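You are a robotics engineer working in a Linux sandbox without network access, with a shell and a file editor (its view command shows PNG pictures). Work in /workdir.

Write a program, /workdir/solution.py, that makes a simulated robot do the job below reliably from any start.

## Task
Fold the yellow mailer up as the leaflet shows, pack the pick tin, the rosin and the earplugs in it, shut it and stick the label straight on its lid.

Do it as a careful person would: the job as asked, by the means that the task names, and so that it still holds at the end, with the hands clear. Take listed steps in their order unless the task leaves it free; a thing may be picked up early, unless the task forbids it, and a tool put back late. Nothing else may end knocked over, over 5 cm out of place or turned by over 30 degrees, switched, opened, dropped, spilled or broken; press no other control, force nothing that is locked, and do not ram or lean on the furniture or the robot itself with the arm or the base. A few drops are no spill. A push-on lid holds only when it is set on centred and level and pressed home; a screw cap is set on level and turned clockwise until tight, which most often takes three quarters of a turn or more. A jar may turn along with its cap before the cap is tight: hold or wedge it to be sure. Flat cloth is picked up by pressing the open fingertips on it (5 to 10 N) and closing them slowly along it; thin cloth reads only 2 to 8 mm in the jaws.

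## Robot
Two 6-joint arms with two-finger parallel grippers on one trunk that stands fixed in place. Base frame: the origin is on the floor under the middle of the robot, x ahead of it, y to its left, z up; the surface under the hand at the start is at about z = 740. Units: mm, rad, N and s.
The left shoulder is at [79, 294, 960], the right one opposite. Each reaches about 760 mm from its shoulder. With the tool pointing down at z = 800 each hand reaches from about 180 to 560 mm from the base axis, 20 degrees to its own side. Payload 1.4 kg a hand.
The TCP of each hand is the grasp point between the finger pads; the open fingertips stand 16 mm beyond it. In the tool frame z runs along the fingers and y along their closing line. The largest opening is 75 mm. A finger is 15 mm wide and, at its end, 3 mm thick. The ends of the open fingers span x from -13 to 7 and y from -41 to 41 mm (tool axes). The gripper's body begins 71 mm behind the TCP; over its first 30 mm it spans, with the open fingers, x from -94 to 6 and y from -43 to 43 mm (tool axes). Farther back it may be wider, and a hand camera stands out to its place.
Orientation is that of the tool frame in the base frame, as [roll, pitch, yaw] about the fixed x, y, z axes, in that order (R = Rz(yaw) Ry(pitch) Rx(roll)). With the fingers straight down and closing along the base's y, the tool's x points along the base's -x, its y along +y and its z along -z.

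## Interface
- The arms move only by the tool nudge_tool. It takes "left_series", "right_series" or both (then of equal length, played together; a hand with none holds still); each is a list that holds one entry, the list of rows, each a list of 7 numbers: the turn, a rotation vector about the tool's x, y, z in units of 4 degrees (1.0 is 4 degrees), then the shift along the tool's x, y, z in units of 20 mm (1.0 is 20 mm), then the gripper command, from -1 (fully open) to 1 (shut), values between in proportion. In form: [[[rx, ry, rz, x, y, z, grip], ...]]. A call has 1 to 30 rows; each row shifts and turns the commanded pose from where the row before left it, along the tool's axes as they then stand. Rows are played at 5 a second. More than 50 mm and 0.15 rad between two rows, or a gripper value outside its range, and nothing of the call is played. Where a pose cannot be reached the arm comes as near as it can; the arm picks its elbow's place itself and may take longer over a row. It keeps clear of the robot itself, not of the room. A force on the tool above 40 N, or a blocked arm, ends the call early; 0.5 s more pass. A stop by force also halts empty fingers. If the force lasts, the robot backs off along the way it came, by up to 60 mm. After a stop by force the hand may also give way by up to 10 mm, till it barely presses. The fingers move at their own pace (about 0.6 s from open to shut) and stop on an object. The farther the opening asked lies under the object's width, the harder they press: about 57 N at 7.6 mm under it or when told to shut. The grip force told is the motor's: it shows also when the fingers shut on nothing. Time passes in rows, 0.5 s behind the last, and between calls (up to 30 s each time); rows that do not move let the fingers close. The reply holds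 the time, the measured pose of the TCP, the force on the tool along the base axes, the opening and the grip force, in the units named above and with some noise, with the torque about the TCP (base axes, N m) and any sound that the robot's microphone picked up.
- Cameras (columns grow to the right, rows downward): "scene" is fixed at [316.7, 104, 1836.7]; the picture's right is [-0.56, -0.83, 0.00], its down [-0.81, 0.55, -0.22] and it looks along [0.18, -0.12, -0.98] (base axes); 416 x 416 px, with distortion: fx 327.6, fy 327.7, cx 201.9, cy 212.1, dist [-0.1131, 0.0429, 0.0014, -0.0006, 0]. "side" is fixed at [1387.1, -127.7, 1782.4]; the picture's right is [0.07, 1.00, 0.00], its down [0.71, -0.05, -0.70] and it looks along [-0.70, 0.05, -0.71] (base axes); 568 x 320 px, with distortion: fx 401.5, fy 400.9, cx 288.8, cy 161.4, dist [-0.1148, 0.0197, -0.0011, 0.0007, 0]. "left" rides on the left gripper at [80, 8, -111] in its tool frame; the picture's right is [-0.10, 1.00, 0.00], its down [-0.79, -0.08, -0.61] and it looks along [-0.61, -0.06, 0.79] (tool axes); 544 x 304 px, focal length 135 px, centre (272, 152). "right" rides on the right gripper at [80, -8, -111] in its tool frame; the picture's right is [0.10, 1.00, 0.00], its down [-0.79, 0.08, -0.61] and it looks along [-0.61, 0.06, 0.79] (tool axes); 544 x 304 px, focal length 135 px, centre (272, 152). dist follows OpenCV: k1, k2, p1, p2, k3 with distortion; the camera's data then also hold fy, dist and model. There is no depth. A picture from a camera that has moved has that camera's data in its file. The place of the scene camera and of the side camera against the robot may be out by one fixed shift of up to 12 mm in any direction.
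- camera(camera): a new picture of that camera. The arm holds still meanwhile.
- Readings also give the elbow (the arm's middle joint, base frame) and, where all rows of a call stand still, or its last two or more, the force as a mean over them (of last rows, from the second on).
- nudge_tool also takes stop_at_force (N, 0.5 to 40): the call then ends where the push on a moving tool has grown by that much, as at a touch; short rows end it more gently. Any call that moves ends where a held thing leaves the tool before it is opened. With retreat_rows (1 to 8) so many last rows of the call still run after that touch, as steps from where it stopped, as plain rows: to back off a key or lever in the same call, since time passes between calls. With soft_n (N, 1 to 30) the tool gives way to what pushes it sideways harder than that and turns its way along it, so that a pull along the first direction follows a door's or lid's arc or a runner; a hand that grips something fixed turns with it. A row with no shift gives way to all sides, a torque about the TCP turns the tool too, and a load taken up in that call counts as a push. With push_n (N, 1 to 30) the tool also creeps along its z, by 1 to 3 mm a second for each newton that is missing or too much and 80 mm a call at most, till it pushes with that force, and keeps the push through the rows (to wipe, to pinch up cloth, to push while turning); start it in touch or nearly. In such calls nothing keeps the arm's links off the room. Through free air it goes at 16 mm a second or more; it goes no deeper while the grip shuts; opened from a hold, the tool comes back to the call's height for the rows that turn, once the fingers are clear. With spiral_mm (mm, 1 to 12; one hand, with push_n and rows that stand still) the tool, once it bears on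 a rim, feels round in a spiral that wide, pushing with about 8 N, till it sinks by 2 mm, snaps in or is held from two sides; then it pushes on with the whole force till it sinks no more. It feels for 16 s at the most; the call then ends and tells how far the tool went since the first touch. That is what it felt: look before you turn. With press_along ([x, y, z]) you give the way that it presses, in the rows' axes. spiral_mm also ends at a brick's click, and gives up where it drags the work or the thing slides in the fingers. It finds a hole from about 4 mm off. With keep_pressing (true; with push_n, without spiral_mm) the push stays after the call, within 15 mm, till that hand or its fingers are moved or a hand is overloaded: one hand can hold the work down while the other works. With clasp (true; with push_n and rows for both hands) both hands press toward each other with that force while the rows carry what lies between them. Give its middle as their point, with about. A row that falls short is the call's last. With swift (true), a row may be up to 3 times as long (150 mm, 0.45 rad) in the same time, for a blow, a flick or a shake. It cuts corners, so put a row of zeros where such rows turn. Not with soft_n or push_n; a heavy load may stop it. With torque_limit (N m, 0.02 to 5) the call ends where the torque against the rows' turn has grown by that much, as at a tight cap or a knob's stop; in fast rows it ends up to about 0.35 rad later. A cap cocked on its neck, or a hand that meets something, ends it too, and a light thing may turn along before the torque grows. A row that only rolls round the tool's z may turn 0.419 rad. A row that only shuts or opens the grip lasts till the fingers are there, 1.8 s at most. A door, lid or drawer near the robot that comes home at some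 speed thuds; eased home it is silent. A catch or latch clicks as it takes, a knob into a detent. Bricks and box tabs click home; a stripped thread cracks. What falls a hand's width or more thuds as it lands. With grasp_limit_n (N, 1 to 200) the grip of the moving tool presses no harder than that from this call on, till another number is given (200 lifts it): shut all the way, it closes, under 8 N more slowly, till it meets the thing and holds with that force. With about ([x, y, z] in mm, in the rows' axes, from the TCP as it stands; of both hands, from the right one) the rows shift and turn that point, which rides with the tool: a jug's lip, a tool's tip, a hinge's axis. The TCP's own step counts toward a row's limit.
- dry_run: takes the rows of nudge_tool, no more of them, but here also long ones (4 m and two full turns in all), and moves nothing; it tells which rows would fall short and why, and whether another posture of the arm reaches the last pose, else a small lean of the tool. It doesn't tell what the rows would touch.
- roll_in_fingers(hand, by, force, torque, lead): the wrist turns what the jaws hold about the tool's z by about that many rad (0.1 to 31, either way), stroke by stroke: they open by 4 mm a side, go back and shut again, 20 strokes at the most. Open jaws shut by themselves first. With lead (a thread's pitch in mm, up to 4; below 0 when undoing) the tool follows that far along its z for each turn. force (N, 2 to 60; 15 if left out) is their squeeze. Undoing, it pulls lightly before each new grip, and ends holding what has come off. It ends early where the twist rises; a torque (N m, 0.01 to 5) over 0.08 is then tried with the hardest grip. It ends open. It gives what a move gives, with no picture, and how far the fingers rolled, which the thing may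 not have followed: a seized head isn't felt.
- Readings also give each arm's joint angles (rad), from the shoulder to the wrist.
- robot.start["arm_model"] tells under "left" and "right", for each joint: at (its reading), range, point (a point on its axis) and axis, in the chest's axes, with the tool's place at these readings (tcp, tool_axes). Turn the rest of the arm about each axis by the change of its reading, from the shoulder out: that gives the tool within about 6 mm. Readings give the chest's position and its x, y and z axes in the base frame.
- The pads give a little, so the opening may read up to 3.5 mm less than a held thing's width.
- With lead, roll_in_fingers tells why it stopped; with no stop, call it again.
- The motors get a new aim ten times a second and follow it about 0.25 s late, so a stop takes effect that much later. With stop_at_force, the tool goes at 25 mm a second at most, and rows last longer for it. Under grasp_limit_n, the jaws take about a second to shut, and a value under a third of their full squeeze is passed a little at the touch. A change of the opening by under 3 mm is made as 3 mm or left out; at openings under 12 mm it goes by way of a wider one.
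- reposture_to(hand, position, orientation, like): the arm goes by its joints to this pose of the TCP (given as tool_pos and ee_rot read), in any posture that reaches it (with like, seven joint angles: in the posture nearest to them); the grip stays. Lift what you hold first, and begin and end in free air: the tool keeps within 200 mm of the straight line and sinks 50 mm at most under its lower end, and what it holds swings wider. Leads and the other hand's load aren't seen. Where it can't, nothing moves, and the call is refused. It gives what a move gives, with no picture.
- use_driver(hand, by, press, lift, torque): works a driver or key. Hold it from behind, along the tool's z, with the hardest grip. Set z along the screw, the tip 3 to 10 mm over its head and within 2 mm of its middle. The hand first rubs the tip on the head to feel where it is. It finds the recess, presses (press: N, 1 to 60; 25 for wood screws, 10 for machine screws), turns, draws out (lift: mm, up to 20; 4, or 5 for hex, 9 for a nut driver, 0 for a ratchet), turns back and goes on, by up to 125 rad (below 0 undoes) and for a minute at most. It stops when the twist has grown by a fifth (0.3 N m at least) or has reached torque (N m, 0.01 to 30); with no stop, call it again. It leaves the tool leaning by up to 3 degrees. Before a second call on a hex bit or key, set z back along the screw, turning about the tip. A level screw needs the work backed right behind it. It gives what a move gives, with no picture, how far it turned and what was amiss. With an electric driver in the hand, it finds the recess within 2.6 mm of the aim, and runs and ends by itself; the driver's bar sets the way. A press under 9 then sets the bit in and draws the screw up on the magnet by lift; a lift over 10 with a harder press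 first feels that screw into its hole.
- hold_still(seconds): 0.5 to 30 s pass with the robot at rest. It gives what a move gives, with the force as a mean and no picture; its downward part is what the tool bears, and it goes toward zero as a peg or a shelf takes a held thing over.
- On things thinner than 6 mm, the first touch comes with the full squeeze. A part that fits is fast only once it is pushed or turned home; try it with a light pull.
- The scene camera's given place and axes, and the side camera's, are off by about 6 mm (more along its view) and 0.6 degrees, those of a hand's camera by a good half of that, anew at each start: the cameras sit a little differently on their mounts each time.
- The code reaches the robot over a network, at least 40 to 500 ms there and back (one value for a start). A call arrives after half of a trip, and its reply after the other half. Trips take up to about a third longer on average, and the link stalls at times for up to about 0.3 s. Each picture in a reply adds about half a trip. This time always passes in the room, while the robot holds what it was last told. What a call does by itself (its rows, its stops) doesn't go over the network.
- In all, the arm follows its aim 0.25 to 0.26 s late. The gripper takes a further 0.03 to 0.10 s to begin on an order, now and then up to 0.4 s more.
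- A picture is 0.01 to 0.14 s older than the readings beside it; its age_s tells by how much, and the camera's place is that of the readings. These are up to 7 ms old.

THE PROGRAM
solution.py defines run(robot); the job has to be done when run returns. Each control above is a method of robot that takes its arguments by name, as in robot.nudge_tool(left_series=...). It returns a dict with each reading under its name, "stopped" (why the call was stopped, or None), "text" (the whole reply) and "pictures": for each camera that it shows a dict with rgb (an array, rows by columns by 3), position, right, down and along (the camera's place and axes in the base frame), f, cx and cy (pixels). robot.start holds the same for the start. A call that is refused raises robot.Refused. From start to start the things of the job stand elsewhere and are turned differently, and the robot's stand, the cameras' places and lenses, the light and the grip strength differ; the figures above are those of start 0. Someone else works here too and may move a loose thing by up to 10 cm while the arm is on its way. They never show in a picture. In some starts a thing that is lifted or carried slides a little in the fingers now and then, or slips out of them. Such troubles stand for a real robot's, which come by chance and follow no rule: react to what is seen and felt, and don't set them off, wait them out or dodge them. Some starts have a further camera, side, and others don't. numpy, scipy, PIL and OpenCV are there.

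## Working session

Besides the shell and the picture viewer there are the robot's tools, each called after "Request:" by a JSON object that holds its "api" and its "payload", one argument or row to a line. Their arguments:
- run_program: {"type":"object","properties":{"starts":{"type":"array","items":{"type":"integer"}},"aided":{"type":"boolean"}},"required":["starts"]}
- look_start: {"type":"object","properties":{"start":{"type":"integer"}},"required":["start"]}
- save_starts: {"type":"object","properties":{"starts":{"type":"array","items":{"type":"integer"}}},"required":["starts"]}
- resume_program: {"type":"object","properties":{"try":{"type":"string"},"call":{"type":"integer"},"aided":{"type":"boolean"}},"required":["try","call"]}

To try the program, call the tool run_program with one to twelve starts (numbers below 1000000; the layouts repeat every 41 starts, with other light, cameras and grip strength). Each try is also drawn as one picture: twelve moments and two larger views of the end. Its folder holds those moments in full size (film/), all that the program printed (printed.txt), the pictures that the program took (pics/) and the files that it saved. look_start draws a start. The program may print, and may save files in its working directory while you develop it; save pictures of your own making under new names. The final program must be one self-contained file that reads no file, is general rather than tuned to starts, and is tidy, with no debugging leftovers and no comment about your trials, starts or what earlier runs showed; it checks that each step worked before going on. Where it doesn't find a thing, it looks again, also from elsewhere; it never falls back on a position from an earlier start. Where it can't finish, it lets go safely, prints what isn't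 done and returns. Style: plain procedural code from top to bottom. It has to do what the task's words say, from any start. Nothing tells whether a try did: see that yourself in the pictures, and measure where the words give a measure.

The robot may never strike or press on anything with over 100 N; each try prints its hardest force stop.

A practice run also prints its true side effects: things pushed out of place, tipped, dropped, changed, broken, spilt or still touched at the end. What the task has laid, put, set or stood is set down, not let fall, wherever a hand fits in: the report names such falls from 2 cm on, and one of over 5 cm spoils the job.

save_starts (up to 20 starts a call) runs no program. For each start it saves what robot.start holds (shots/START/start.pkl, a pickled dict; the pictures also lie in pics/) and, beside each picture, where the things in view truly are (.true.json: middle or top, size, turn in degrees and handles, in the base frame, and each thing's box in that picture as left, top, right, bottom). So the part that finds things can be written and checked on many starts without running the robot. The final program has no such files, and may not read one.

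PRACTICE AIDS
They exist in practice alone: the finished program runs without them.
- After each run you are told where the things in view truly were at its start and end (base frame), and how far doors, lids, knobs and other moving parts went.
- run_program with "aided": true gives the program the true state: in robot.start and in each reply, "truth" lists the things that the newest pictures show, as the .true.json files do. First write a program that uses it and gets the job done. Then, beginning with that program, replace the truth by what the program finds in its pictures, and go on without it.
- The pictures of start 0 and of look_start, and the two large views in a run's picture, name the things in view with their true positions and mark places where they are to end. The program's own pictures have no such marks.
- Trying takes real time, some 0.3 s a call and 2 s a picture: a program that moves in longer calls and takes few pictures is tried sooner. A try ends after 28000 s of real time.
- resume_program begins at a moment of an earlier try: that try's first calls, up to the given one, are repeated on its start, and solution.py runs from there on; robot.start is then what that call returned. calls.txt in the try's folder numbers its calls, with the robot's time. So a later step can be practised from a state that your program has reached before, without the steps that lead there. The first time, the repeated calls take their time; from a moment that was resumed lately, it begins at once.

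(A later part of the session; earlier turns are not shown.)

Request:
{"api": "run_program", "payload": {
  "starts": [156,167,66,133,160,144,158,128,142,145,170,166],
  "aided": true
}}

```text
start 156: the program ran to its end; ended at 1746 s after 838 calls; force stops 0; side effects: none; picture: runs/112_start156/film.png
truly, at the start (base frame, mm): yellow mailer middle [409.0, -47.0, 741.0], turned -100.0 degrees; pick tin middle [346.0, 303.0, 748.0], turned -104.0 degrees; yellow mailer inside top [413.0, -48.0, 743.0], turned -100.0 degrees; rosin middle [543.0, 272.0, 748.0], turned -123.0 degrees; earplugs middle [427.0, 269.0, 748.0], turned -90.0 degrees; label middle [420.0, -455.0, 815.0], turned -105.0 degrees; yellow mailer right front ear middle [295.0, -156.0, 741.0], turned to -0.0 degrees (shut 90.0, open 0.0); yellow mailer front wall middle [315.0, -31.0, 741.0], turned to 0.0 degrees (shut 90.0, open 0.0); yellow mailer left front ear middle [337.0, 94.0, 741.0], turned to -0.0 degrees (shut 90.0, open 0.0); yellow mailer left inner wall middle [446.0, 171.0, 741.0], turned to 0.0 degrees (shut 90.0, open 0.0); yellow mailer left wall top middle [440.0, 131.0, 741.0], turned to 0.0 degrees (shut 90.0, open 0.0); yellow mailer right outer wall middle [386.0, -185.0, 741.0], turned to -0.0 degrees (shut 90.0, open 0.0); yellow mailer left outer wall middle [433.0, 92.0, 741.0], turned to -0.0 degrees (shut 90.0, open 0.0); yellow mailer right wall top middle [379.0, -225.0, 741.0], turned to 0.0 degrees (shut 90.0, open 0.0); yellow mailer right inner wall middle [373.0, -264.0, 741.0], turned to 0.0 degrees (shut 90.0, open 0.0); yellow mailer right back ear middle [482.0, -187.0, 741.0], turned to 0.0 degrees (shut 90.0, open 0.0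)
truly, at the end (base frame, mm): yellow mailer middle [376.0, 123.0, 741.0], turned -60.0 degrees; pick tin middle [390.0, 102.0, 751.0], turned -151.0 degrees; yellow mailer inside top [380.0, 125.0, 743.0], turned -60.0 degrees; rosin middle [365.0, 164.0, 751.0], turned -150.0 degrees; earplugs middle [389.0, 110.0, 768.0], turned -151.0 degrees; label middle [420.0, -455.0, 815.0], turned -105.0 degrees; yellow mailer left lid wing middle [358.0, 219.0, 872.0], turned to 88.6 degrees (shut 90.0, open 0.0); yellow mailer left wall top middle [327.0, 210.0, 816.0], turned to 84.9 degrees (shut 90.0, open 0.0); yellow mailer left back ear middle [356.0, 226.0, 777.0], turned to 89.5 degrees (shut 90.0, open 0.0); yellow mailer right wall top middle [426.0, 36.0, 815.0], turned to 93.7 degrees (shut 90.0, open 0.0); yellow mailer left outer wall middle [325.0, 213.0, 779.0], turned to 89.6 degrees (shut 90.0, open 0.0); yellow mailer right lid wing middle [450.0, 56.0, 872.0], turned to 84.6 degrees (shut 90.0, open 0.0); yellow mailer left inner wall middle [329.0, 207.0, 780.0], turned to 94.5 degrees (shut 90.0, open 0.0); yellow mailer lid middle [428.0, 152.0, 873.0], turned to 0.9 degrees (shut 90.0, open 0.0); yellow mailer right front ear middle [397.0, 20.0, 777.0], turned to 89.5 degrees (shut 90.0, open 0.0); yellow mailer tuck flap middle [398.0, 135.0, 936.0], turned to 80.1 degrees (shut 90.0, open 0.0)
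truly, parts that move: yellow mailer right front ear turns from 90 (shut) to 0 (open) degrees: -0 at the start, -21.1 to 144.6 on the way, 89.5 at the end; yellow mailer front wall turns from 90 (shut) to 0 (open) degrees: 0 at the start, 0 to 139.5 on the way, 89.5 at the end; yellow mailer left front ear turns from 90 (shut) to 0 (open) degrees: -0 at the start, -1.2 to 144.6 on the way, 89.5 at the end; yellow mailer left inner wall turns from 90 (shut) to 0 (open) degrees: 0 at the start, -0.1 to 131.4 on the way, 94.5 at the end; yellow mailer left wall top turns from 90 (shut) to 0 (open) degrees: 0 at the start, -2.7 to 87.5 on the way, 84.9 at the end; yellow mailer right outer wall turns from 90 (shut) to 0 (open) degrees: -0 at the start, -2.5 to 90.4 on the way, 89.6 at the end; yellow mailer left outer wall turns from 90 (shut) to 0 (open) degrees: -0 at the start, -0 to 91.5 on the way, 89.6 at the end; yellow mailer right wall top turns from 90 (shut) to 0 (open) degrees: 0 at the start, -2.7 to 95.1 on the way, 93.7 at the end
shutting the lid: test
shutting the lid: stopped in row 2 (left hand): the arm was blocked; the commanded pose is now the measured one
shutting the lid: the fingers missed the card
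shutting the lid: the fingers missed the card
shutting the lid: the fingers missed the card
shutting the lid: the fingers missed the card
shutting the lid: the fingers missed the card
shutting the lid: the fingers missed the card

start 167: the program ran to its end; ended at 1649 s after 795 calls; force stops 0; side effects: none; picture: runs/112_start167/film.png
truly, at the start (base frame, mm): yellow mailer middle [464.0, -165.0, 741.0], turned -112.0 degrees; pick tin middle [383.0, 191.0, 748.0], turned -86.0 degrees; yellow mailer inside top [468.0, -167.0, 743.0], turned -112.0 degrees; rosin middle [593.0, 224.0, 748.0], turned 21.0 degrees; earplugs middle [485.0, 150.0, 748.0], turned -80.0 degrees; label middle [455.0, -516.0, 815.0], turned -103.0 degrees; yellow mailer right front ear middle [329.0, -247.0, 741.0], turned to -0.0 degrees (shut 90.0, open 0.0); yellow mailer right outer wall middle [412.0, -296.0, 741.0], turned to -0.0 degrees (shut 90.0, open 0.0); yellow mailer front wall middle [375.0, -129.0, 741.0], turned to 0.0 degrees (shut 90.0, open 0.0); yellow mailer right wall top middle [397.0, -333.0, 741.0], turned to 0.0 degrees (shut 90.0, open 0.0); yellow mailer right inner wall middle [382.0, -370.0, 741.0], turned to 0.0 degrees (shut 90.0, open 0.0); yellow mailer right back ear middle [505.0, -318.0, 741.0], turned to 0.0 degrees (shut 90.0, open 0.0); yellow mailer back wall middle [553.0, -201.0, 741.0], turned to -0.0 degrees (shut 90.0, open 0.0); yellow mailer left front ear middle [423.0, -13.0, 741.0], turned to -0.0 degrees (shut 90.0, open 0.0); yellow mailer left outer wall middle [517.0, -35.0, 741.0], turned to -0.0 degrees (shut 90.0, open 0.0); yellow mailer right lid wing middle [596.0, -347.0, 741.0], turned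 to 0.0 degrees (shut 90.0, open 0.0)
truly, at the end (base frame, mm): yellow mailer middle [375.0, -35.0, 741.0], turned -68.0 degrees; pick tin middle [394.0, -62.0, 751.0], turned 21.0 degrees; yellow mailer inside top [379.0, -34.0, 743.0], turned -68.0 degrees; rosin middle [370.0, 1.0, 751.0], turned 20.0 degrees; earplugs middle [393.0, -52.0, 768.0], turned 20.0 degrees; label middle [382.0, -60.0, 815.0], turned -68.0 degrees; yellow mailer right wall top middle [412.0, -128.0, 816.0], turned to 84.7 degrees (shut 90.0, open 0.0); yellow mailer left wall top middle [337.0, 58.0, 816.0], turned to 80.4 degrees (shut 90.0, open 0.0); yellow mailer right front ear middle [382.0, -140.0, 777.0], turned to 89.5 degrees (shut 90.0, open 0.0); yellow mailer left back ear middle [367.0, 69.0, 777.0], turned to 89.5 degrees (shut 90.0, open 0.0); yellow mailer right outer wall middle [414.0, -131.0, 779.0], turned to 89.7 degrees (shut 90.0, open 0.0); yellow mailer right lid wing middle [411.0, -120.0, 786.0], turned to 89.2 degrees (shut 90.0, open 0.0); yellow mailer right inner wall middle [411.0, -125.0, 780.0], turned to 94.7 degrees (shut 90.0, open 0.0); yellow mailer left outer wall middle [336.0, 61.0, 779.0], turned to 89.7 degrees (shut 90.0, open 0.0); yellow mailer left lid wing middle [342.0, 51.0, 786.0], turned to 89.4 degrees (shut 90.0, open 0.0); yellow mailer left inner wall middle [339.0, 54.0, 780.0], turned to 98.9 degrees (shut 90.0, open 0.0)
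truly, parts that move: yellow mailer right front ear turns from 90 (shut) to 0 (open) degrees: -0 at the start, -21 to 152 on the way, 89.5 at the end; yellow mailer right outer wall turns from 90 (shut) to 0 (open) degrees: -0 at the start, -0 to 90.4 on the way, 89.7 at the end; yellow mailer front wall turns from 90 (shut) to 0 (open) degrees: 0 at the start, 0 to 141.7 on the way, 89.4 at the end; yellow mailer right wall top turns from 90 (shut) to 0 (open) degrees: 0 at the start, -2.8 to 84.9 on the way, 84.7 at the end; yellow mailer right inner wall turns from 90 (shut) to 0 (open) degrees: 0 at the start, -0.1 to 139.3 on the way, 94.7 at the end; yellow mailer right back ear turns from 90 (shut) to 0 (open) degrees: 0 at the start, -1.1 to 149.6 on the way, 89.5 at the end; yellow mailer back wall turns from 90 (shut) to 0 (open) degrees: -0 at the start, -0 to 141.8 on the way, 90.8 at the end; yellow mailer left front ear turns from 90 (shut) to 0 (open) degrees: -0 at the start, -1.2 to 143.2 on the way, 89.5 at the end
shutting the lid: test

start 66: the program ran to its end; ended at 1896 s after 852 calls; force stops 1, the hardest at 40 N; side effects: none; picture: runs/112_start66/film.png
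truly, at the start (base frame, mm): yellow mailer middle [334.0, 12.0, 741.0], turned -72.0 degrees; pick tin middle [254.0, 331.0, 748.0], turned -79.0 degrees; yellow mailer inside top [337.0, 14.0, 743.0], turned -72.0 degrees; rosin middle [505.0, 393.0, 748.0], turned 156.0 degrees; earplugs middle [370.0, 334.0, 748.0], turned -104.0 degrees; label middle [342.0, -406.0, 815.0], turned -87.0 degrees; yellow mailer front wall middle [243.0, -18.0, 741.0], turned to 0.0 degrees (shut 90.0, open 0.0); yellow mailer right front ear middle [284.0, -138.0, 741.0], turned to -0.0 degrees (shut 90.0, open 0.0); yellow mailer left inner wall middle [264.0, 222.0, 741.0], turned to 0.0 degrees (shut 90.0, open 0.0); yellow mailer left back ear middle [384.0, 162.0, 741.0], turned to 0.0 degrees (shut 90.0, open 0.0); yellow mailer left wall top middle [277.0, 184.0, 741.0], turned to 0.0 degrees (shut 90.0, open 0.0); yellow mailer right outer wall middle [378.0, -121.0, 741.0], turned to -0.0 degrees (shut 90.0, open 0.0); yellow mailer left outer wall middle [289.0, 146.0, 741.0], turned to -0.0 degrees (shut 90.0, open 0.0); yellow mailer left lid wing middle [476.0, 186.0, 741.0], turned to 0.0 degrees (shut 90.0, open 0.0); yellow mailer right wall top middle [391.0, -159.0, 741.0], turned to 0.0 degrees (shut 90.0, open 0.0); yellow mailer left front ear middle [204.0, 102.0, 741.0], turned to -0.0 degrees (shut 90.0, open 0.0)
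truly, at the end (base frame, mm): yellow mailer middle [386.0, -14.0, 741.0], turned -66.0 degrees; pick tin middle [407.0, -46.0, 751.0], turned 22.0 degrees; yellow mailer inside top [390.0, -12.0, 743.0], turned -66.0 degrees; rosin middle [371.0, 19.0, 751.0], turned -157.0 degrees; label middle [402.0, -38.0, 818.0], turned -66.0 degrees; yellow mailer left wall top middle [345.0, 77.0, 816.0], turned to 84.7 degrees (shut 90.0, open 0.0); yellow mailer right wall top middle [427.0, -105.0, 816.0], turned to 88.6 degrees (shut 90.0, open 0.0); yellow mailer left back ear middle [374.0, 90.0, 777.0], turned to 89.5 degrees (shut 90.0, open 0.0); yellow mailer right front ear middle [397.0, -119.0, 777.0], turned to 89.5 degrees (shut 90.0, open 0.0); yellow mailer left lid wing middle [350.0, 69.0, 788.0], turned to 91.6 degrees (shut 90.0, open 0.0); yellow mailer left outer wall middle [344.0, 80.0, 779.0], turned to 89.7 degrees (shut 90.0, open 0.0); yellow mailer right outer wall middle [429.0, -108.0, 779.0], turned to 89.6 degrees (shut 90.0, open 0.0); yellow mailer left inner wall middle [347.0, 74.0, 780.0], turned to 94.7 degrees (shut 90.0, open 0.0); yellow mailer right lid wing middle [424.0, -97.0, 788.0], turned to 90.8 degrees (shut 90.0, open 0.0); yellow mailer right inner wall middle [426.0, -102.0, 779.0], turned to 90.8 degrees (shut 90.0, open 0.0); yellow mailer left front ear middle [315.0, 64.0, 777.0], turned to 89.5 degrees (shut 90.0, open 0.0)
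truly, parts that move: yellow mailer front wall turns from 90 (shut) to 0 (open) degrees: 0 at the start, 0 to 140.7 on the way, 89.4 at the end; yellow mailer right front ear turns from 90 (shut) to 0 (open) degrees: -0 at the start, -23.4 to 143.7 on the way, 89.5 at the end; yellow mailer left inner wall turns from 90 (shut) to 0 (open) degrees: 0 at the start, 0 to 129.2 on the way, 94.7 at the end; yellow mailer left back ear turns from 90 (shut) to 0 (open) degrees: 0 at the start, -15.4 to 149.4 on the way, 89.5 at the end; yellow mailer left wall top turns from 90 (shut) to 0 (open) degrees: 0 at the start, -2.6 to 87.5 on the way, 84.7 at the end; yellow mailer right outer wall turns from 90 (shut) to 0 (open) degrees: -0 at the start, -0 to 90.4 on the way, 89.6 at the end; yellow mailer left outer wall turns from 90 (shut) to 0 (open) degrees: -0 at the start, -0 to 91.6 on the way, 89.7 at the end; yellow mailer left lid wing turns from 90 (shut) to 0 (open) degrees: 0 at the start, -32.2 to 154.3 on the way, 91.6 at the end
shutting the lid: test

start 133: the program ran to its end; ended at 1697 s after 831 calls; force stops 0; side effects: none; picture: runs/112_start133/film.png
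truly, at the start (base frame, mm): yellow mailer middle [307.0, -142.0, 741.0], turned -112.0 degrees; pick tin middle [220.0, 281.0, 748.0], turned -74.0 degrees; yellow mailer inside top [311.0, -143.0, 743.0], turned -112.0 degrees; rosin middle [422.0, 276.0, 748.0], turned -66.0 degrees; earplugs middle [327.0, 264.0, 748.0], turned -73.0 degrees; label middle [334.0, -427.0, 815.0], turned -56.0 degrees; yellow mailer left inner wall middle [391.0, 62.0, 741.0], turned to 0.0 degrees (shut 90.0, open 0.0); yellow mailer left front ear middle [268.0, 11.0, 741.0], turned to -0.0 degrees (shut 90.0, open 0.0); yellow mailer left wall top middle [376.0, 25.0, 741.0], turned to 0.0 degrees (shut 90.0, open 0.0); yellow mailer front wall middle [219.0, -105.0, 741.0], turned to 0.0 degrees (shut 90.0, open 0.0); yellow mailer back wall middle [396.0, -178.0, 741.0], turned to -0.0 degrees (shut 90.0, open 0.0); yellow mailer left outer wall middle [361.0, -12.0, 741.0], turned to -0.0 degrees (shut 90.0, open 0.0); yellow mailer left back ear middle [443.0, -61.0, 741.0], turned to 0.0 degrees (shut 90.0, open 0.0); yellow mailer right outer wall middle [253.0, -272.0, 741.0], turned to -0.0 degrees (shut 90.0, open 0.0); yellow mailer right front ear middle [171.0, -222.0, 741.0], turned to -0.0 degrees (shut 90.0, open 0.0); yellow mailer right back ear middle [346.0, -295.0, 741.0], turned to 0.0 degrees (shut 90.0, open 0.0)
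truly, at the end (base frame, mm): yellow mailer middle [384.0, -28.0, 741.0], turned -66.0 degrees; pick tin middle [406.0, -54.0, 751.0], turned 23.0 degrees; yellow mailer inside top [388.0, -26.0, 743.0], turned -66.0 degrees; rosin middle [382.0, 7.0, 751.0], turned 23.0 degrees; earplugs middle [410.0, -46.0, 768.0], turned 22.0 degrees; label middle [395.0, -45.0, 815.0], turned -66.0 degrees; yellow mailer right wall top middle [424.0, -119.0, 815.0], turned to 92.0 degrees (shut 90.0, open 0.0); yellow mailer left wall top middle [344.0, 64.0, 816.0], turned to 86.1 degrees (shut 90.0, open 0.0); yellow mailer right front ear middle [394.0, -133.0, 777.0], turned to 89.5 degrees (shut 90.0, open 0.0); yellow mailer left back ear middle [373.0, 77.0, 777.0], turned to 89.5 degrees (shut 90.0, open 0.0); yellow mailer right outer wall middle [426.0, -123.0, 779.0], turned to 89.6 degrees (shut 90.0, open 0.0); yellow mailer right lid wing middle [422.0, -111.0, 786.0], turned to 91.5 degrees (shut 90.0, open 0.0); yellow mailer left outer wall middle [342.0, 67.0, 779.0], turned to 89.6 degrees (shut 90.0, open 0.0); yellow mailer right inner wall middle [423.0, -116.0, 779.0], turned to 87.4 degrees (shut 90.0, open 0.0); yellow mailer left lid wing middle [350.0, 55.0, 786.0], turned to 95.2 degrees (shut 90.0, open 0.0); yellow mailer left inner wall middle [345.0, 61.0, 780.0], turned to 93.4 degrees (shut 90.0, open 0.0)
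truly, parts that move: yellow mailer left inner wall turns from 90 (shut) to 0 (open) degrees: 0 at the start, 0 to 131.9 on the way, 93.4 at the end; yellow mailer left front ear turns from 90 (shut) to 0 (open) degrees: -0 at the start, -1.2 to 143.6 on the way, 89.5 at the end; yellow mailer left wall top turns from 90 (shut) to 0 (open) degrees: 0 at the start, -2.8 to 88.2 on the way, 86.1 at the end; yellow mailer front wall turns from 90 (shut) to 0 (open) degrees: 0 at the start, 0 to 142.9 on the way, 89.4 at the end; yellow mailer back wall turns from 90 (shut) to 0 (open) degrees: -0 at the start, -0.3 to 141.4 on the way, 90.8 at the end; yellow mailer left outer wall turns from 90 (shut) to 0 (open) degrees: -0 at the start, -0.1 to 91.5 on the way, 89.6 at the end; yellow mailer left back ear turns from 90 (shut) to 0 (open) degrees: 0 at the start, -9.5 to 152 on the way, 89.5 at the end; yellow mailer right outer wall turns from 90 (shut) to 0 (open) degrees: -0 at the start, -1 to 90.4 on the way, 89.6 at the end
shutting the lid: test

start 160: the program ran to its end; ended at 2125 s after 885 calls; force stops 0; side effects: none; picture: runs/112_start160/film.png
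truly, at the start (base frame, mm): yellow mailer middle [301.0, -33.0, 741.0], turned -100.0 degrees; pick tin middle [218.0, 243.0, 748.0], turned -98.0 degrees; yellow mailer inside top [304.0, -34.0, 743.0], turned -100.0 degrees; rosin middle [449.0, 275.0, 748.0], turned -176.0 degrees; earplugs middle [328.0, 312.0, 748.0], turned -103.0 degrees; label middle [304.0, -417.0, 815.0], turned -76.0 degrees; yellow mailer right outer wall middle [275.0, -171.0, 741.0], turned to -0.0 degrees (shut 90.0, open 0.0); yellow mailer right back ear middle [371.0, -175.0, 741.0], turned to 0.0 degrees (shut 90.0, open 0.0); yellow mailer back wall middle [395.0, -50.0, 741.0], turned to -0.0 degrees (shut 90.0, open 0.0); yellow mailer right wall top middle [268.0, -211.0, 741.0], turned to 0.0 degrees (shut 90.0, open 0.0); yellow mailer right front ear middle [185.0, -141.0, 741.0], turned to -0.0 degrees (shut 90.0, open 0.0); yellow mailer front wall middle [206.0, -16.0, 741.0], turned to 0.0 degrees (shut 90.0, open 0.0); yellow mailer right inner wall middle [261.0, -250.0, 741.0], turned to 0.0 degrees (shut 90.0, open 0.0); yellow mailer right lid wing middle [466.0, -185.0, 741.0], turned to 0.0 degrees (shut 90.0, open 0.0); yellow mailer lid middle [488.0, -67.0, 741.0], turned to -0.0 degrees (shut 90.0, open 0.0); yellow mailer left back ear middle [416.0, 74.0, 741.0], turned to 0.0 degrees (shut 90.0, open 0.0)
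truly, at the end (base frame, mm): yellow mailer middle [469.0, -250.0, 741.0], turned -55.0 degrees; pick tin middle [486.0, -269.0, 751.0], turned 29.0 degrees; yellow mailer inside top [472.0, -248.0, 743.0], turned -55.0 degrees; rosin middle [449.0, -210.0, 751.0], turned -149.0 degrees; earplugs middle [484.0, -261.0, 768.0], turned -151.0 degrees; label middle [304.0, -417.0, 815.0], turned -76.0 degrees; yellow mailer right lid wing middle [560.0, -325.0, 869.0], turned to 38.5 degrees (shut 90.0, open 0.0); yellow mailer right wall top middle [526.0, -332.0, 815.0], turned to 94.1 degrees (shut 90.0, open 0.0); yellow mailer tuck flap middle [474.0, -246.0, 925.0], turned to 88.6 degrees (shut 90.0, open 0.0); yellow mailer right front ear middle [499.0, -351.0, 777.0], turned to 89.5 degrees (shut 90.0, open 0.0); label feeder middle [341.0, -408.0, 777.0], turned -76.0 degrees; yellow mailer right outer wall middle [528.0, -335.0, 779.0], turned to 89.7 degrees (shut 90.0, open 0.0); yellow mailer right inner wall middle [524.0, -329.0, 779.0], turned to 85.3 degrees (shut 90.0, open 0.0); yellow mailer left lid wing middle [431.0, -158.0, 868.0], turned to 79.2 degrees (shut 90.0, open 0.0); yellow mailer right back ear middle [552.0, -314.0, 777.0], turned to 89.5 degrees (shut 90.0, open 0.0); yellow mailer front wall middle [420.0, -284.0, 778.0], turned to 89.6 degrees (shut 90.0, open 0.0)
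truly, parts that move: yellow mailer right outer wall turns from 90 (shut) to 0 (open) degrees: -0 at the start, -0.9 to 90.4 on the way, 89.7 at the end; yellow mailer right back ear turns from 90 (shut) to 0 (open) degrees: 0 at the start, -1.1 to 145.2 on the way, 89.5 at the end; yellow mailer back wall turns from 90 (shut) to 0 (open) degrees: -0 at the start, -0.4 to 141.9 on the way, 91 at the end; yellow mailer right wall top turns from 90 (shut) to 0 (open) degrees: 0 at the start, -2.7 to 94.1 on the way, 94.1 at the end; yellow mailer right front ear turns from 90 (shut) to 0 (open) degrees: -0 at the start, -19.6 to 147.2 on the way, 89.5 at the end; yellow mailer front wall turns from 90 (shut) to 0 (open) degrees: 0 at the start, 0 to 138.5 on the way, 89.6 at the end; yellow mailer right inner wall turns from 90 (shut) to 0 (open) degrees: 0 at the start, 0 to 138.6 on the way, 85.3 at the end; yellow mailer right lid wing turns from 90 (shut) to 0 (open) degrees: 0 at the start, 0 to 153.9 on the way, 38.5 at the end
shutting the lid: test
shutting the lid: the lid does not go down
shutting the lid: the right hand cannot reach [ 407. -207.  935.]
shutting the lid: stopped in row 13 (left hand): the arm was blocked (hand on the other arm); the commanded pose is now the measured one

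start 144: the program ran to its end; ended at 1687 s after 855 calls; force stops 0; side effects: none; picture: runs/112_start144/film.png
truly, at the start (base frame, mm): yellow mailer middle [444.0, -87.0, 741.0], turned -115.0 degrees; pick tin middle [351.0, 246.0, 748.0], turned -75.0 degrees; yellow mailer inside top [447.0, -89.0, 743.0], turned -115.0 degrees; rosin middle [576.0, 243.0, 748.0], turned -173.0 degrees; earplugs middle [465.0, 221.0, 748.0], turned -82.0 degrees; label middle [427.0, -486.0, 815.0], turned -101.0 degrees; yellow mailer right outer wall middle [385.0, -214.0, 741.0], turned to -0.0 degrees (shut 90.0, open 0.0); yellow mailer right wall top middle [368.0, -251.0, 741.0], turned to 0.0 degrees (shut 90.0, open 0.0); yellow mailer right inner wall middle [351.0, -287.0, 741.0], turned to 0.0 degrees (shut 90.0, open 0.0); yellow mailer right front ear middle [305.0, -162.0, 741.0], turned to -0.0 degrees (shut 90.0, open 0.0); yellow mailer right back ear middle [476.0, -242.0, 741.0], turned to 0.0 degrees (shut 90.0, open 0.0); yellow mailer front wall middle [357.0, -47.0, 741.0], turned to 0.0 degrees (shut 90.0, open 0.0); yellow mailer back wall middle [531.0, -127.0, 741.0], turned to -0.0 degrees (shut 90.0, open 0.0); yellow mailer right lid wing middle [566.0, -276.0, 741.0], turned to 0.0 degrees (shut 90.0, open 0.0); yellow mailer lid middle [617.0, -167.0, 741.0], turned to -0.0 degrees (shut 90.0, open 0.0); label feeder middle [464.0, -494.0, 777.0], turned -101.0 degrees
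truly, at the end (base frame, mm): yellow mailer middle [387.0, -34.0, 741.0], turned -67.0 degrees; yellow mailer inside top [390.0, -32.0, 743.0], turned -67.0 degrees; rosin middle [371.0, 4.0, 751.0], turned -160.0 degrees; earplugs middle [406.0, -44.0, 768.0], turned 18.0 degrees; label middle [398.0, -58.0, 815.0], turned -67.0 degrees; yellow mailer right wall top middle [426.0, -126.0, 815.0], turned to 93.2 degrees (shut 90.0, open 0.0); yellow mailer left wall top middle [347.0, 58.0, 816.0], turned to 78.8 degrees (shut 90.0, open 0.0); yellow mailer right front ear middle [396.0, -139.0, 777.0], turned to 89.5 degrees (shut 90.0, open 0.0); yellow mailer left back ear middle [377.0, 71.0, 777.0], turned to 89.6 degrees (shut 90.0, open 0.0); yellow mailer right outer wall middle [427.0, -129.0, 779.0], turned to 89.6 degrees (shut 90.0, open 0.0); yellow mailer right lid wing middle [424.0, -117.0, 786.0], turned to 91.6 degrees (shut 90.0, open 0.0); yellow mailer right inner wall middle [425.0, -123.0, 779.0], turned to 86.3 degrees (shut 90.0, open 0.0); yellow mailer left outer wall middle [346.0, 61.0, 779.0], turned to 89.7 degrees (shut 90.0, open 0.0); yellow mailer left lid wing middle [352.0, 52.0, 786.0], turned to 89.2 degrees (shut 90.0, open 0.0); yellow mailer left inner wall middle [349.0, 55.0, 780.0], turned to 100.6 degrees (shut 90.0, open 0.0); yellow mailer right back ear middle [455.0, -114.0, 777.0], turned to 89.5 degrees (shut 90.0, open 0.0)
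truly, parts that move: yellow mailer right outer wall turns from 90 (shut) to 0 (open) degrees: -0 at the start, -4.5 to 90.4 on the way, 89.6 at the end; yellow mailer right wall top turns from 90 (shut) to 0 (open) degrees: 0 at the start, -2.5 to 93.8 on the way, 93.2 at the end; yellow mailer right inner wall turns from 90 (shut) to 0 (open) degrees: 0 at the start, -0.4 to 140.6 on the way, 86.3 at the end; yellow mailer right front ear turns from 90 (shut) to 0 (open) degrees: -0 at the start, -20.3 to 142.5 on the way, 89.5 at the end; yellow mailer right back ear turns from 90 (shut) to 0 (open) degrees: 0 at the start, -6.3 to 161.5 on the way, 89.5 at the end; yellow mailer front wall turns from 90 (shut) to 0 (open) degrees: 0 at the start, 0 to 140.1 on the way, 89.4 at the end; yellow mailer back wall turns from 90 (shut) to 0 (open) degrees: -0 at the start, -0.2 to 141.9 on the way, 90.9 at the end; yellow mailer right lid wing turns from 90 (shut) to 0 (open) degrees: 0 at the start, 0 to 153.9 on the way, 91.6 at the end
shutting the lid: test

start 158: the program ran to its end; ended at 1838 s after 901 calls; force stops 0; side effects: none; picture: runs/112_start158/film.png
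truly, at the start (base frame, mm): yellow mailer middle [311.0, -190.0, 741.0], turned -66.0 degrees; pick tin middle [197.0, 212.0, 748.0], turned -103.0 degrees; yellow mailer inside top [314.0, -188.0, 743.0], turned -66.0 degrees; rosin middle [437.0, 150.0, 748.0], turned 160.0 degrees; earplugs middle [334.0, 168.0, 748.0], turned -64.0 degrees; label middle [287.0, -540.0, 815.0], turned -64.0 degrees; yellow mailer left inner wall middle [220.0, 12.0, 741.0], turned to 0.0 degrees (shut 90.0, open 0.0); yellow mailer left wall top middle [236.0, -25.0, 741.0], turned to 0.0 degrees (shut 90.0, open 0.0); yellow mailer right front ear middle [276.0, -344.0, 741.0], turned to -0.0 degrees (shut 90.0, open 0.0); yellow mailer front wall middle [223.0, -229.0, 741.0], turned to 0.0 degrees (shut 90.0, open 0.0); yellow mailer left outer wall middle [253.0, -61.0, 741.0], turned to -0.0 degrees (shut 90.0, open 0.0); yellow mailer right outer wall middle [368.0, -318.0, 741.0], turned to -0.0 degrees (shut 90.0, open 0.0); yellow mailer left back ear middle [345.0, -35.0, 741.0], turned to 0.0 degrees (shut 90.0, open 0.0); yellow mailer right wall top middle [385.0, -354.0, 741.0], turned to 0.0 degrees (shut 90.0, open 0.0); yellow mailer right back ear middle [449.0, -266.0, 741.0], turned to 0.0 degrees (shut 90.0, open 0.0); yellow mailer back wall middle [398.0, -150.0, 741.0], turned to -0.0 degrees (shut 90.0, open 0.0)
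truly, at the end (base frame, mm): yellow mailer middle [456.0, -97.0, 741.0], turned -66.0 degrees; pick tin middle [475.0, -116.0, 751.0], turned 22.0 degrees; yellow mailer inside top [460.0, -96.0, 743.0], turned -66.0 degrees; rosin middle [458.0, -49.0, 751.0], turned -156.0 degrees; earplugs middle [482.0, -105.0, 768.0], turned 23.0 degrees; label middle [287.0, -540.0, 815.0], turned -64.0 degrees; yellow mailer left lid wing middle [418.0, -13.0, 835.0], turned to 88.4 degrees (shut 90.0, open 0.0); yellow mailer left wall top middle [416.0, -6.0, 816.0], turned to 76.5 degrees (shut 90.0, open 0.0); yellow mailer right lid wing middle [493.0, -183.0, 835.0], turned to 88.4 degrees (shut 90.0, open 0.0); yellow mailer right wall top middle [497.0, -189.0, 816.0], turned to 83.8 degrees (shut 90.0, open 0.0); yellow mailer left back ear middle [445.0, 7.0, 777.0], turned to 89.5 degrees (shut 90.0, open 0.0); yellow mailer right front ear middle [467.0, -202.0, 777.0], turned to 89.5 degrees (shut 90.0, open 0.0); yellow mailer left outer wall middle [414.0, -3.0, 779.0], turned to 89.8 degrees (shut 90.0, open 0.0); yellow mailer left inner wall middle [417.0, -9.0, 781.0], turned to 102.8 degrees (shut 90.0, open 0.0); yellow mailer tuck flap middle [404.0, -120.0, 890.0], turned to 51.4 degrees (shut 90.0, open 0.0); yellow mailer right outer wall middle [498.0, -192.0, 779.0], turned to 89.7 degrees (shut 90.0, open 0.0)
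truly, parts that move: yellow mailer left inner wall turns from 90 (shut) to 0 (open) degrees: 0 at the start, 0 to 130.3 on the way, 102.8 at the end; yellow mailer left wall top turns from 90 (shut) to 0 (open) degrees: 0 at the start, -2.6 to 79.7 on the way, 76.5 at the end; yellow mailer right front ear turns from 90 (shut) to 0 (open) degrees: -0 at the start, -25.3 to 141.9 on the way, 89.5 at the end; yellow mailer front wall turns from 90 (shut) to 0 (open) degrees: 0 at the start, 0 to 142 on the way, 90.6 at the end; yellow mailer left outer wall turns from 90 (shut) to 0 (open) degrees: -0 at the start, -0 to 90.6 on the way, 89.8 at the end; yellow mailer right outer wall turns from 90 (shut) to 0 (open) degrees: -0 at the start, -2.4 to 90.4 on the way, 89.7 at the end; yellow mailer left back ear turns from 90 (shut) to 0 (open) degrees: 0 at the start, -12.8 to 141.4 on the way, 89.5 at the end; yellow mailer right wall top turns from 90 (shut) to 0 (open) degrees: 0 at the start, -2.7 to 84.8 on the way, 83.8 at the end
shutting the lid: the tuck flap has slipped
shutting the lid: the right hand cannot reach [ 422. -219.  887.]
shutting the lid: the right hand cannot reach [ 424. -220.  887.]
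shutting the lid: the right hand cannot reach [ 426. -221.  886.]
shutting the lid: the right hand cannot reach [ 425. -223.  886.]
shutting the lid: the right hand cannot reach [ 428. -225.  886.]

start 128: the program ran to its end; ended at 2044 s after 954 calls; force stops 1, the hardest at 40 N; side effects: none; picture: runs/112_start128/film.png
truly, at the start (base frame, mm): yellow mailer middle [372.0, -95.0, 741.0], turned -97.0 degrees; pick tin middle [273.0, 215.0, 748.0], turned -95.0 degrees; yellow mailer inside top [376.0, -95.0, 743.0], turned -97.0 degrees; rosin middle [497.0, 245.0, 748.0], turned -30.0 degrees; earplugs middle [360.0, 230.0, 748.0], turned -86.0 degrees; label middle [372.0, -469.0, 815.0], turned -77.0 degrees; yellow mailer front wall middle [277.0, -83.0, 741.0], turned to 0.0 degrees (shut 90.0, open 0.0); yellow mailer right front ear middle [262.0, -209.0, 741.0], turned to -0.0 degrees (shut 90.0, open 0.0); yellow mailer right outer wall middle [354.0, -234.0, 741.0], turned to -0.0 degrees (shut 90.0, open 0.0); yellow mailer right wall top middle [349.0, -274.0, 741.0], turned to 0.0 degrees (shut 90.0, open 0.0); yellow mailer right inner wall middle [344.0, -314.0, 741.0], turned to 0.0 degrees (shut 90.0, open 0.0); yellow mailer back wall middle [467.0, -107.0, 741.0], turned to -0.0 degrees (shut 90.0, open 0.0); yellow mailer right back ear middle [450.0, -232.0, 741.0], turned to 0.0 degrees (shut 90.0, open 0.0); yellow mailer left front ear middle [293.0, 42.0, 741.0], turned to -0.0 degrees (shut 90.0, open 0.0); yellow mailer left outer wall middle [389.0, 44.0, 741.0], turned to -0.0 degrees (shut 90.0, open 0.0); yellow mailer left back ear middle [481.0, 19.0, 741.0], turned to 0.0 degrees (shut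 90.0, open 0.0)
truly, at the end (base frame, mm): yellow mailer middle [500.0, 10.0, 741.0], turned -56.0 degrees; pick tin middle [523.0, -8.0, 751.0], turned 33.0 degrees; yellow mailer inside top [503.0, 12.0, 743.0], turned -56.0 degrees; rosin middle [488.0, 52.0, 751.0], turned 34.0 degrees; earplugs middle [524.0, -2.0, 768.0], turned 34.0 degrees; label middle [372.0, -469.0, 815.0], turned -77.0 degrees; yellow mailer left lid wing middle [459.0, 96.0, 861.0], turned to 85.6 degrees (shut 90.0, open 0.0); yellow mailer left wall top middle [444.0, 93.0, 816.0], turned to 85.3 degrees (shut 90.0, open 0.0); yellow mailer left back ear middle [471.0, 111.0, 777.0], turned to 89.5 degrees (shut 90.0, open 0.0); yellow mailer left outer wall middle [442.0, 96.0, 779.0], turned to 89.7 degrees (shut 90.0, open 0.0); yellow mailer left inner wall middle [446.0, 90.0, 780.0], turned to 94.1 degrees (shut 90.0, open 0.0); yellow mailer right front ear middle [528.0, -91.0, 777.0], turned to 89.5 degrees (shut 90.0, open 0.0); yellow mailer left front ear middle [417.0, 75.0, 777.0], turned to 89.5 degrees (shut 90.0, open 0.0); yellow mailer right wall top middle [556.0, -73.0, 816.0], turned to 90.3 degrees (shut 90.0, open 0.0); yellow mailer tuck flap middle [489.0, 3.0, 924.0], turned to 70.7 degrees (shut 90.0, open 0.0); yellow mailer front wall middle [451.0, -23.0, 778.0], turned to 89.6 degrees (shut 90.0, open 0.0)
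truly, parts that move: yellow mailer front wall turns from 90 (shut) to 0 (open) degrees: 0 at the start, 0 to 142.6 on the way, 89.6 at the end; yellow mailer right front ear turns from 90 (shut) to 0 (open) degrees: -0 at the start, -23.7 to 149.4 on the way, 89.5 at the end; yellow mailer right outer wall turns from 90 (shut) to 0 (open) degrees: -0 at the start, -0 to 90.4 on the way, 89.6 at the end; yellow mailer right wall top turns from 90 (shut) to 0 (open) degrees: 0 at the start, -1.1 to 90.3 on the way, 90.3 at the end; yellow mailer right inner wall turns from 90 (shut) to 0 (open) degrees: 0 at the start, 0 to 137.7 on the way, 89.1 at the end; yellow mailer back wall turns from 90 (shut) to 0 (open) degrees: -0 at the start, -0 to 142.5 on the way, 90.9 at the end; yellow mailer right back ear turns from 90 (shut) to 0 (open) degrees: 0 at the start, -1.1 to 151.6 on the way, 89.5 at the end; yellow mailer left front ear turns from 90 (shut) to 0 (open) degrees: -0 at the start, -1.2 to 145.9 on the way, 89.5 at the end
shutting the lid: test
shutting the lid: the tuck flap has slipped
shutting the lid: the tuck flap has slipped
shutting the lid: the lid does not go down
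shutting the lid: the right hand cannot reach [ 534. -103.  923.]
shutting the lid: the right hand cannot reach [534. -98. 923.]

start 142: the program ran to its end; ended at 1804 s after 978 calls; force stops 0; side effects: none; picture: runs/112_start142/film.png
truly, at the start (base frame, mm): yellow mailer middle [372.0, 39.0, 741.0], turned -117.0 degrees; pick tin middle [282.0, 346.0, 748.0], turned -72.0 degrees; yellow mailer inside top [376.0, 37.0, 743.0], turned -117.0 degrees; rosin middle [502.0, 444.0, 748.0], turned 179.0 degrees; earplugs middle [382.0, 408.0, 748.0], turned -92.0 degrees; label middle [358.0, -331.0, 815.0], turned -78.0 degrees; yellow mailer right front ear middle [231.0, -32.0, 741.0], turned to -0.0 degrees (shut 90.0, open 0.0); yellow mailer right outer wall middle [309.0, -87.0, 741.0], turned to -0.0 degrees (shut 90.0, open 0.0); yellow mailer right wall top middle [291.0, -123.0, 741.0], turned to 0.0 degrees (shut 90.0, open 0.0); yellow mailer right inner wall middle [273.0, -158.0, 741.0], turned to 0.0 degrees (shut 90.0, open 0.0); yellow mailer front wall middle [287.0, 82.0, 741.0], turned to 0.0 degrees (shut 90.0, open 0.0); yellow mailer left front ear middle [345.0, 194.0, 741.0], turned to -0.0 degrees (shut 90.0, open 0.0); yellow mailer right back ear middle [400.0, -117.0, 741.0], turned to 0.0 degrees (shut 90.0, open 0.0); yellow mailer left inner wall middle [472.0, 236.0, 741.0], turned to 0.0 degrees (shut 90.0, open 0.0); yellow mailer left wall top middle [454.0, 200.0, 741.0], turned to 0.0 degrees (shut 90.0, open 0.0); yellow mailer back wall middle [458.0, -5.0, 741.0], turned to -0.0 degrees (shut 90.0, open 0.0)
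truly, at the end (base frame, mm): yellow mailer middle [405.0, -46.0, 742.0], turned -69.0 degrees; pick tin middle [420.0, -75.0, 751.0], turned 18.0 degrees; yellow mailer inside top [408.0, -45.0, 743.0], turned -69.0 degrees; rosin middle [394.0, -12.0, 751.0], turned -159.0 degrees; earplugs middle [423.0, -63.0, 768.0], turned -160.0 degrees; label middle [358.0, -331.0, 815.0], turned -78.0 degrees; yellow mailer left lid wing middle [393.0, 48.0, 869.0], turned to 89.7 degrees (shut 90.0, open 0.0); yellow mailer right lid wing middle [463.0, -129.0, 869.0], turned to 76.9 degrees (shut 90.0, open 0.0); label feeder middle [395.0, -323.0, 777.0], turned -78.0 degrees; yellow mailer right wall top middle [441.0, -140.0, 815.0], turned to 94.8 degrees (shut 90.0, open 0.0); yellow mailer left wall top middle [368.0, 47.0, 816.0], turned to 86.9 degrees (shut 90.0, open 0.0); yellow mailer right front ear middle [411.0, -151.0, 777.0], turned to 89.5 degrees (shut 90.0, open 0.0); yellow mailer left back ear middle [398.0, 59.0, 777.0], turned to 89.5 degrees (shut 90.0, open 0.0); yellow mailer right outer wall middle [442.0, -143.0, 779.0], turned to 89.7 degrees (shut 90.0, open 0.0); yellow mailer right inner wall middle [440.0, -137.0, 778.0], turned to 85.2 degrees (shut 90.0, open 0.0); yellow mailer left outer wall middle [367.0, 50.0, 779.0], turned to 89.6 degrees (shut 90.0, open 0.0)
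truly, parts that move: yellow mailer right front ear turns from 90 (shut) to 0 (open) degrees: -0 at the start, -22.9 to 145.9 on the way, 89.5 at the end; yellow mailer right outer wall turns from 90 (shut) to 0 (open) degrees: -0 at the start, -0 to 90.4 on the way, 89.7 at the end; yellow mailer right wall top turns from 90 (shut) to 0 (open) degrees: 0 at the start, -0.3 to 95.2 on the way, 94.8 at the end; yellow mailer right inner wall turns from 90 (shut) to 0 (open) degrees: 0 at the start, 0 to 136.1 on the way, 85.2 at the end; yellow mailer front wall turns from 90 (shut) to 0 (open) degrees: 0 at the start, 0 to 142.9 on the way, 90.5 at the end; yellow mailer left front ear turns from 90 (shut) to 0 (open) degrees: -0 at the start, -1.2 to 147.9 on the way, 89.5 at the end; yellow mailer right back ear turns from 90 (shut) to 0 (open) degrees: 0 at the start, -1.1 to 152.9 on the way, 89.5 at the end; yellow mailer left inner wall turns from 90 (shut) to 0 (open) degrees: 0 at the start, 0 to 127.6 on the way, 92.5 at the end
shutting the lid: test
shutting the lid: stopped in row 3 (left hand): the arm was blocked (hand on something outside); the commanded pose is now the measured one
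shutting the lid: the right hand cannot reach [ 453. -155.  881.]
shutting the lid: the right hand cannot reach [ 451. -155.  881.]
shutting the lid: the right hand cannot reach [ 449. -156.  881.]
shutting the lid: the right hand cannot reach [ 450. -156.  882.]

start 145: the program ran to its end; ended at 2121 s after 877 calls; force stops 1, the hardest at 40 N; side effects: none; picture: runs/112_start145/film.png
truly, at the start (base frame, mm): yellow mailer middle [402.0, -88.0, 741.0], turned -89.0 degrees; pick tin middle [314.0, 307.0, 748.0], turned -103.0 degrees; yellow mailer inside top [406.0, -88.0, 743.0], turned -89.0 degrees; rosin middle [522.0, 300.0, 748.0], turned 20.0 degrees; earplugs middle [409.0, 286.0, 748.0], turned -73.0 degrees; label middle [388.0, -455.0, 815.0], turned -80.0 degrees; yellow mailer front wall middle [306.0, -90.0, 741.0], turned to 0.0 degrees (shut 90.0, open 0.0); yellow mailer right front ear middle [310.0, -216.0, 741.0], turned to -0.0 degrees (shut 90.0, open 0.0); yellow mailer left inner wall middle [398.0, 133.0, 741.0], turned to 0.0 degrees (shut 90.0, open 0.0); yellow mailer right outer wall middle [405.0, -228.0, 741.0], turned to -0.0 degrees (shut 90.0, open 0.0); yellow mailer left wall top middle [399.0, 93.0, 741.0], turned to 0.0 degrees (shut 90.0, open 0.0); yellow mailer right wall top middle [406.0, -269.0, 741.0], turned to 0.0 degrees (shut 90.0, open 0.0); yellow mailer left front ear middle [305.0, 37.0, 741.0], turned to -0.0 degrees (shut 90.0, open 0.0); yellow mailer left outer wall middle [400.0, 53.0, 741.0], turned to -0.0 degrees (shut 90.0, open 0.0); yellow mailer back wall middle [498.0, -86.0, 741.0], turned to -0.0 degrees (shut 90.0, open 0.0); yellow mailer right inner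 wall middle [406.0, -308.0, 741.0], turned to 0.0 degrees (shut 90.0, open 0.0)
truly, at the end (base frame, mm): yellow mailer middle [413.0, -31.0, 741.0], turned -82.0 degrees; pick tin middle [414.0, -63.0, 751.0], turned -174.0 degrees; yellow mailer inside top [417.0, -30.0, 743.0], turned -82.0 degrees; rosin middle [411.0, 3.0, 751.0], turned 6.0 degrees; earplugs middle [426.0, -57.0, 768.0], turned 5.0 degrees; label middle [388.0, -455.0, 815.0], turned -80.0 degrees; yellow mailer left lid wing middle [424.0, 64.0, 868.0], turned to 90.2 degrees (shut 90.0, open 0.0); yellow mailer right lid wing middle [450.0, -119.0, 868.0], turned to 88.5 degrees (shut 90.0, open 0.0); yellow mailer left wall top middle [399.0, 69.0, 816.0], turned to 83.5 degrees (shut 90.0, open 0.0); yellow mailer right wall top middle [427.0, -130.0, 815.0], turned to 93.4 degrees (shut 90.0, open 0.0); yellow mailer right front ear middle [394.0, -134.0, 777.0], turned to 89.5 degrees (shut 90.0, open 0.0); yellow mailer right outer wall middle [427.0, -133.0, 779.0], turned to 89.6 degrees (shut 90.0, open 0.0); yellow mailer left outer wall middle [399.0, 72.0, 779.0], turned to 89.7 degrees (shut 90.0, open 0.0); yellow mailer left back ear middle [432.0, 73.0, 777.0], turned to 89.5 degrees (shut 90.0, open 0.0); yellow mailer left inner wall middle [400.0, 65.0, 780.0], turned to 95.9 degrees (shut 90.0, open 0.0); yellow mailer right inner wall middle [426.0, -126.0, 779.0], turned to 86.0 degrees (shut 90.0, open 0.0)
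truly, parts that move: yellow mailer front wall turns from 90 (shut) to 0 (open) degrees: 0 at the start, 0 to 142.1 on the way, 89.6 at the end; yellow mailer right front ear turns from 90 (shut) to 0 (open) degrees: -0 at the start, -24.6 to 147.5 on the way, 89.5 at the end; yellow mailer left inner wall turns from 90 (shut) to 0 (open) degrees: 0 at the start, 0 to 133.9 on the way, 95.9 at the end; yellow mailer right outer wall turns from 90 (shut) to 0 (open) degrees: -0 at the start, -0.7 to 90.4 on the way, 89.6 at the end; yellow mailer left wall top turns from 90 (shut) to 0 (open) degrees: 0 at the start, -2.6 to 86.3 on the way, 83.5 at the end; yellow mailer right wall top turns from 90 (shut) to 0 (open) degrees: 0 at the start, -0.1 to 95.1 on the way, 93.4 at the end; yellow mailer left front ear turns from 90 (shut) to 0 (open) degrees: -0 at the start, -1.2 to 147.6 on the way, 89.5 at the end; yellow mailer left outer wall turns from 90 (shut) to 0 (open) degrees: -0 at the start, -0 to 91.3 on the way, 89.7 at the end
shutting the lid: test
shutting the lid: the lid does not go down
shutting the lid: the tuck flap has slipped
shutting the lid: a pose was out of reach
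shutting the lid: the right hand cannot reach [ 415. -127.  934.]
shutting the lid: the right hand cannot reach [ 416. -127.  934.]
shutting the lid: the right hand cannot reach [ 416. -127.  934.]

start 170: the program ran to its end; ended at 2010 s after 951 calls; force stops 0; side effects: none; picture: runs/112_start170/film.png
truly, at the start (base frame, mm): yellow mailer middle [343.0, -87.0, 741.0], turned -55.0 degrees; pick tin middle [266.0, 276.0, 748.0], turned -85.0 degrees; yellow mailer inside top [346.0, -85.0, 743.0], turned -55.0 degrees; rosin middle [497.0, 275.0, 748.0], turned 150.0 degrees; earplugs middle [374.0, 256.0, 748.0], turned -91.0 degrees; label middle [332.0, -441.0, 815.0], turned -117.0 degrees; yellow mailer front wall middle [264.0, -142.0, 741.0], turned to 0.0 degrees (shut 90.0, open 0.0); yellow mailer left back ear middle [349.0, 71.0, 741.0], turned to 0.0 degrees (shut 90.0, open 0.0); yellow mailer left wall top middle [240.0, 61.0, 741.0], turned to 0.0 degrees (shut 90.0, open 0.0); yellow mailer left inner wall middle [217.0, 94.0, 741.0], turned to 0.0 degrees (shut 90.0, open 0.0); yellow mailer left outer wall middle [263.0, 28.0, 741.0], turned to -0.0 degrees (shut 90.0, open 0.0); yellow mailer right front ear middle [337.0, -245.0, 741.0], turned to -0.0 degrees (shut 90.0, open 0.0); yellow mailer left lid wing middle [431.0, 120.0, 741.0], turned to 0.0 degrees (shut 90.0, open 0.0); yellow mailer right outer wall middle [423.0, -203.0, 741.0], turned to -0.0 degrees (shut 90.0, open 0.0); yellow mailer left front ear middle [193.0, -37.0, 741.0], turned to -0.0 degrees (shut 90.0, open 0.0); yellow mailer back wall middle [422.0, -32.0, 741.0], turned to -0.0 degrees (shut 90.0, open 0.0)
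truly, at the end (base frame, mm): yellow mailer middle [431.0, -25.0, 741.0], turned -72.0 degrees; pick tin middle [443.0, -53.0, 751.0], turned 17.0 degrees; yellow mailer inside top [434.0, -23.0, 743.0], turned -72.0 degrees; rosin middle [427.0, 19.0, 751.0], turned -163.0 degrees; earplugs middle [446.0, -50.0, 768.0], turned -162.0 degrees; label middle [332.0, -441.0, 815.0], turned -117.0 degrees; yellow mailer left lid wing middle [427.0, 81.0, 871.0], turned to 69.4 degrees (shut 90.0, open 0.0); yellow mailer right lid wing middle [484.0, -102.0, 871.0], turned to 94.3 degrees (shut 90.0, open 0.0); yellow mailer right wall top middle [461.0, -120.0, 815.0], turned to 93.7 degrees (shut 90.0, open 0.0); yellow mailer left wall top middle [400.0, 71.0, 816.0], turned to 85.3 degrees (shut 90.0, open 0.0); yellow mailer right front ear middle [431.0, -130.0, 777.0], turned to 89.5 degrees (shut 90.0, open 0.0); yellow mailer left back ear middle [431.0, 80.0, 777.0], turned to 89.5 degrees (shut 90.0, open 0.0); yellow mailer right outer wall middle [462.0, -123.0, 779.0], turned to 89.7 degrees (shut 90.0, open 0.0); yellow mailer left outer wall middle [399.0, 74.0, 779.0], turned to 89.7 degrees (shut 90.0, open 0.0); yellow mailer right inner wall middle [460.0, -116.0, 779.0], turned to 85.8 degrees (shut 90.0, open 0.0); yellow mailer left inner wall middle [401.0, 67.0, 780.0], turned to 94.1 degrees (shut 90.0, open 0.0)
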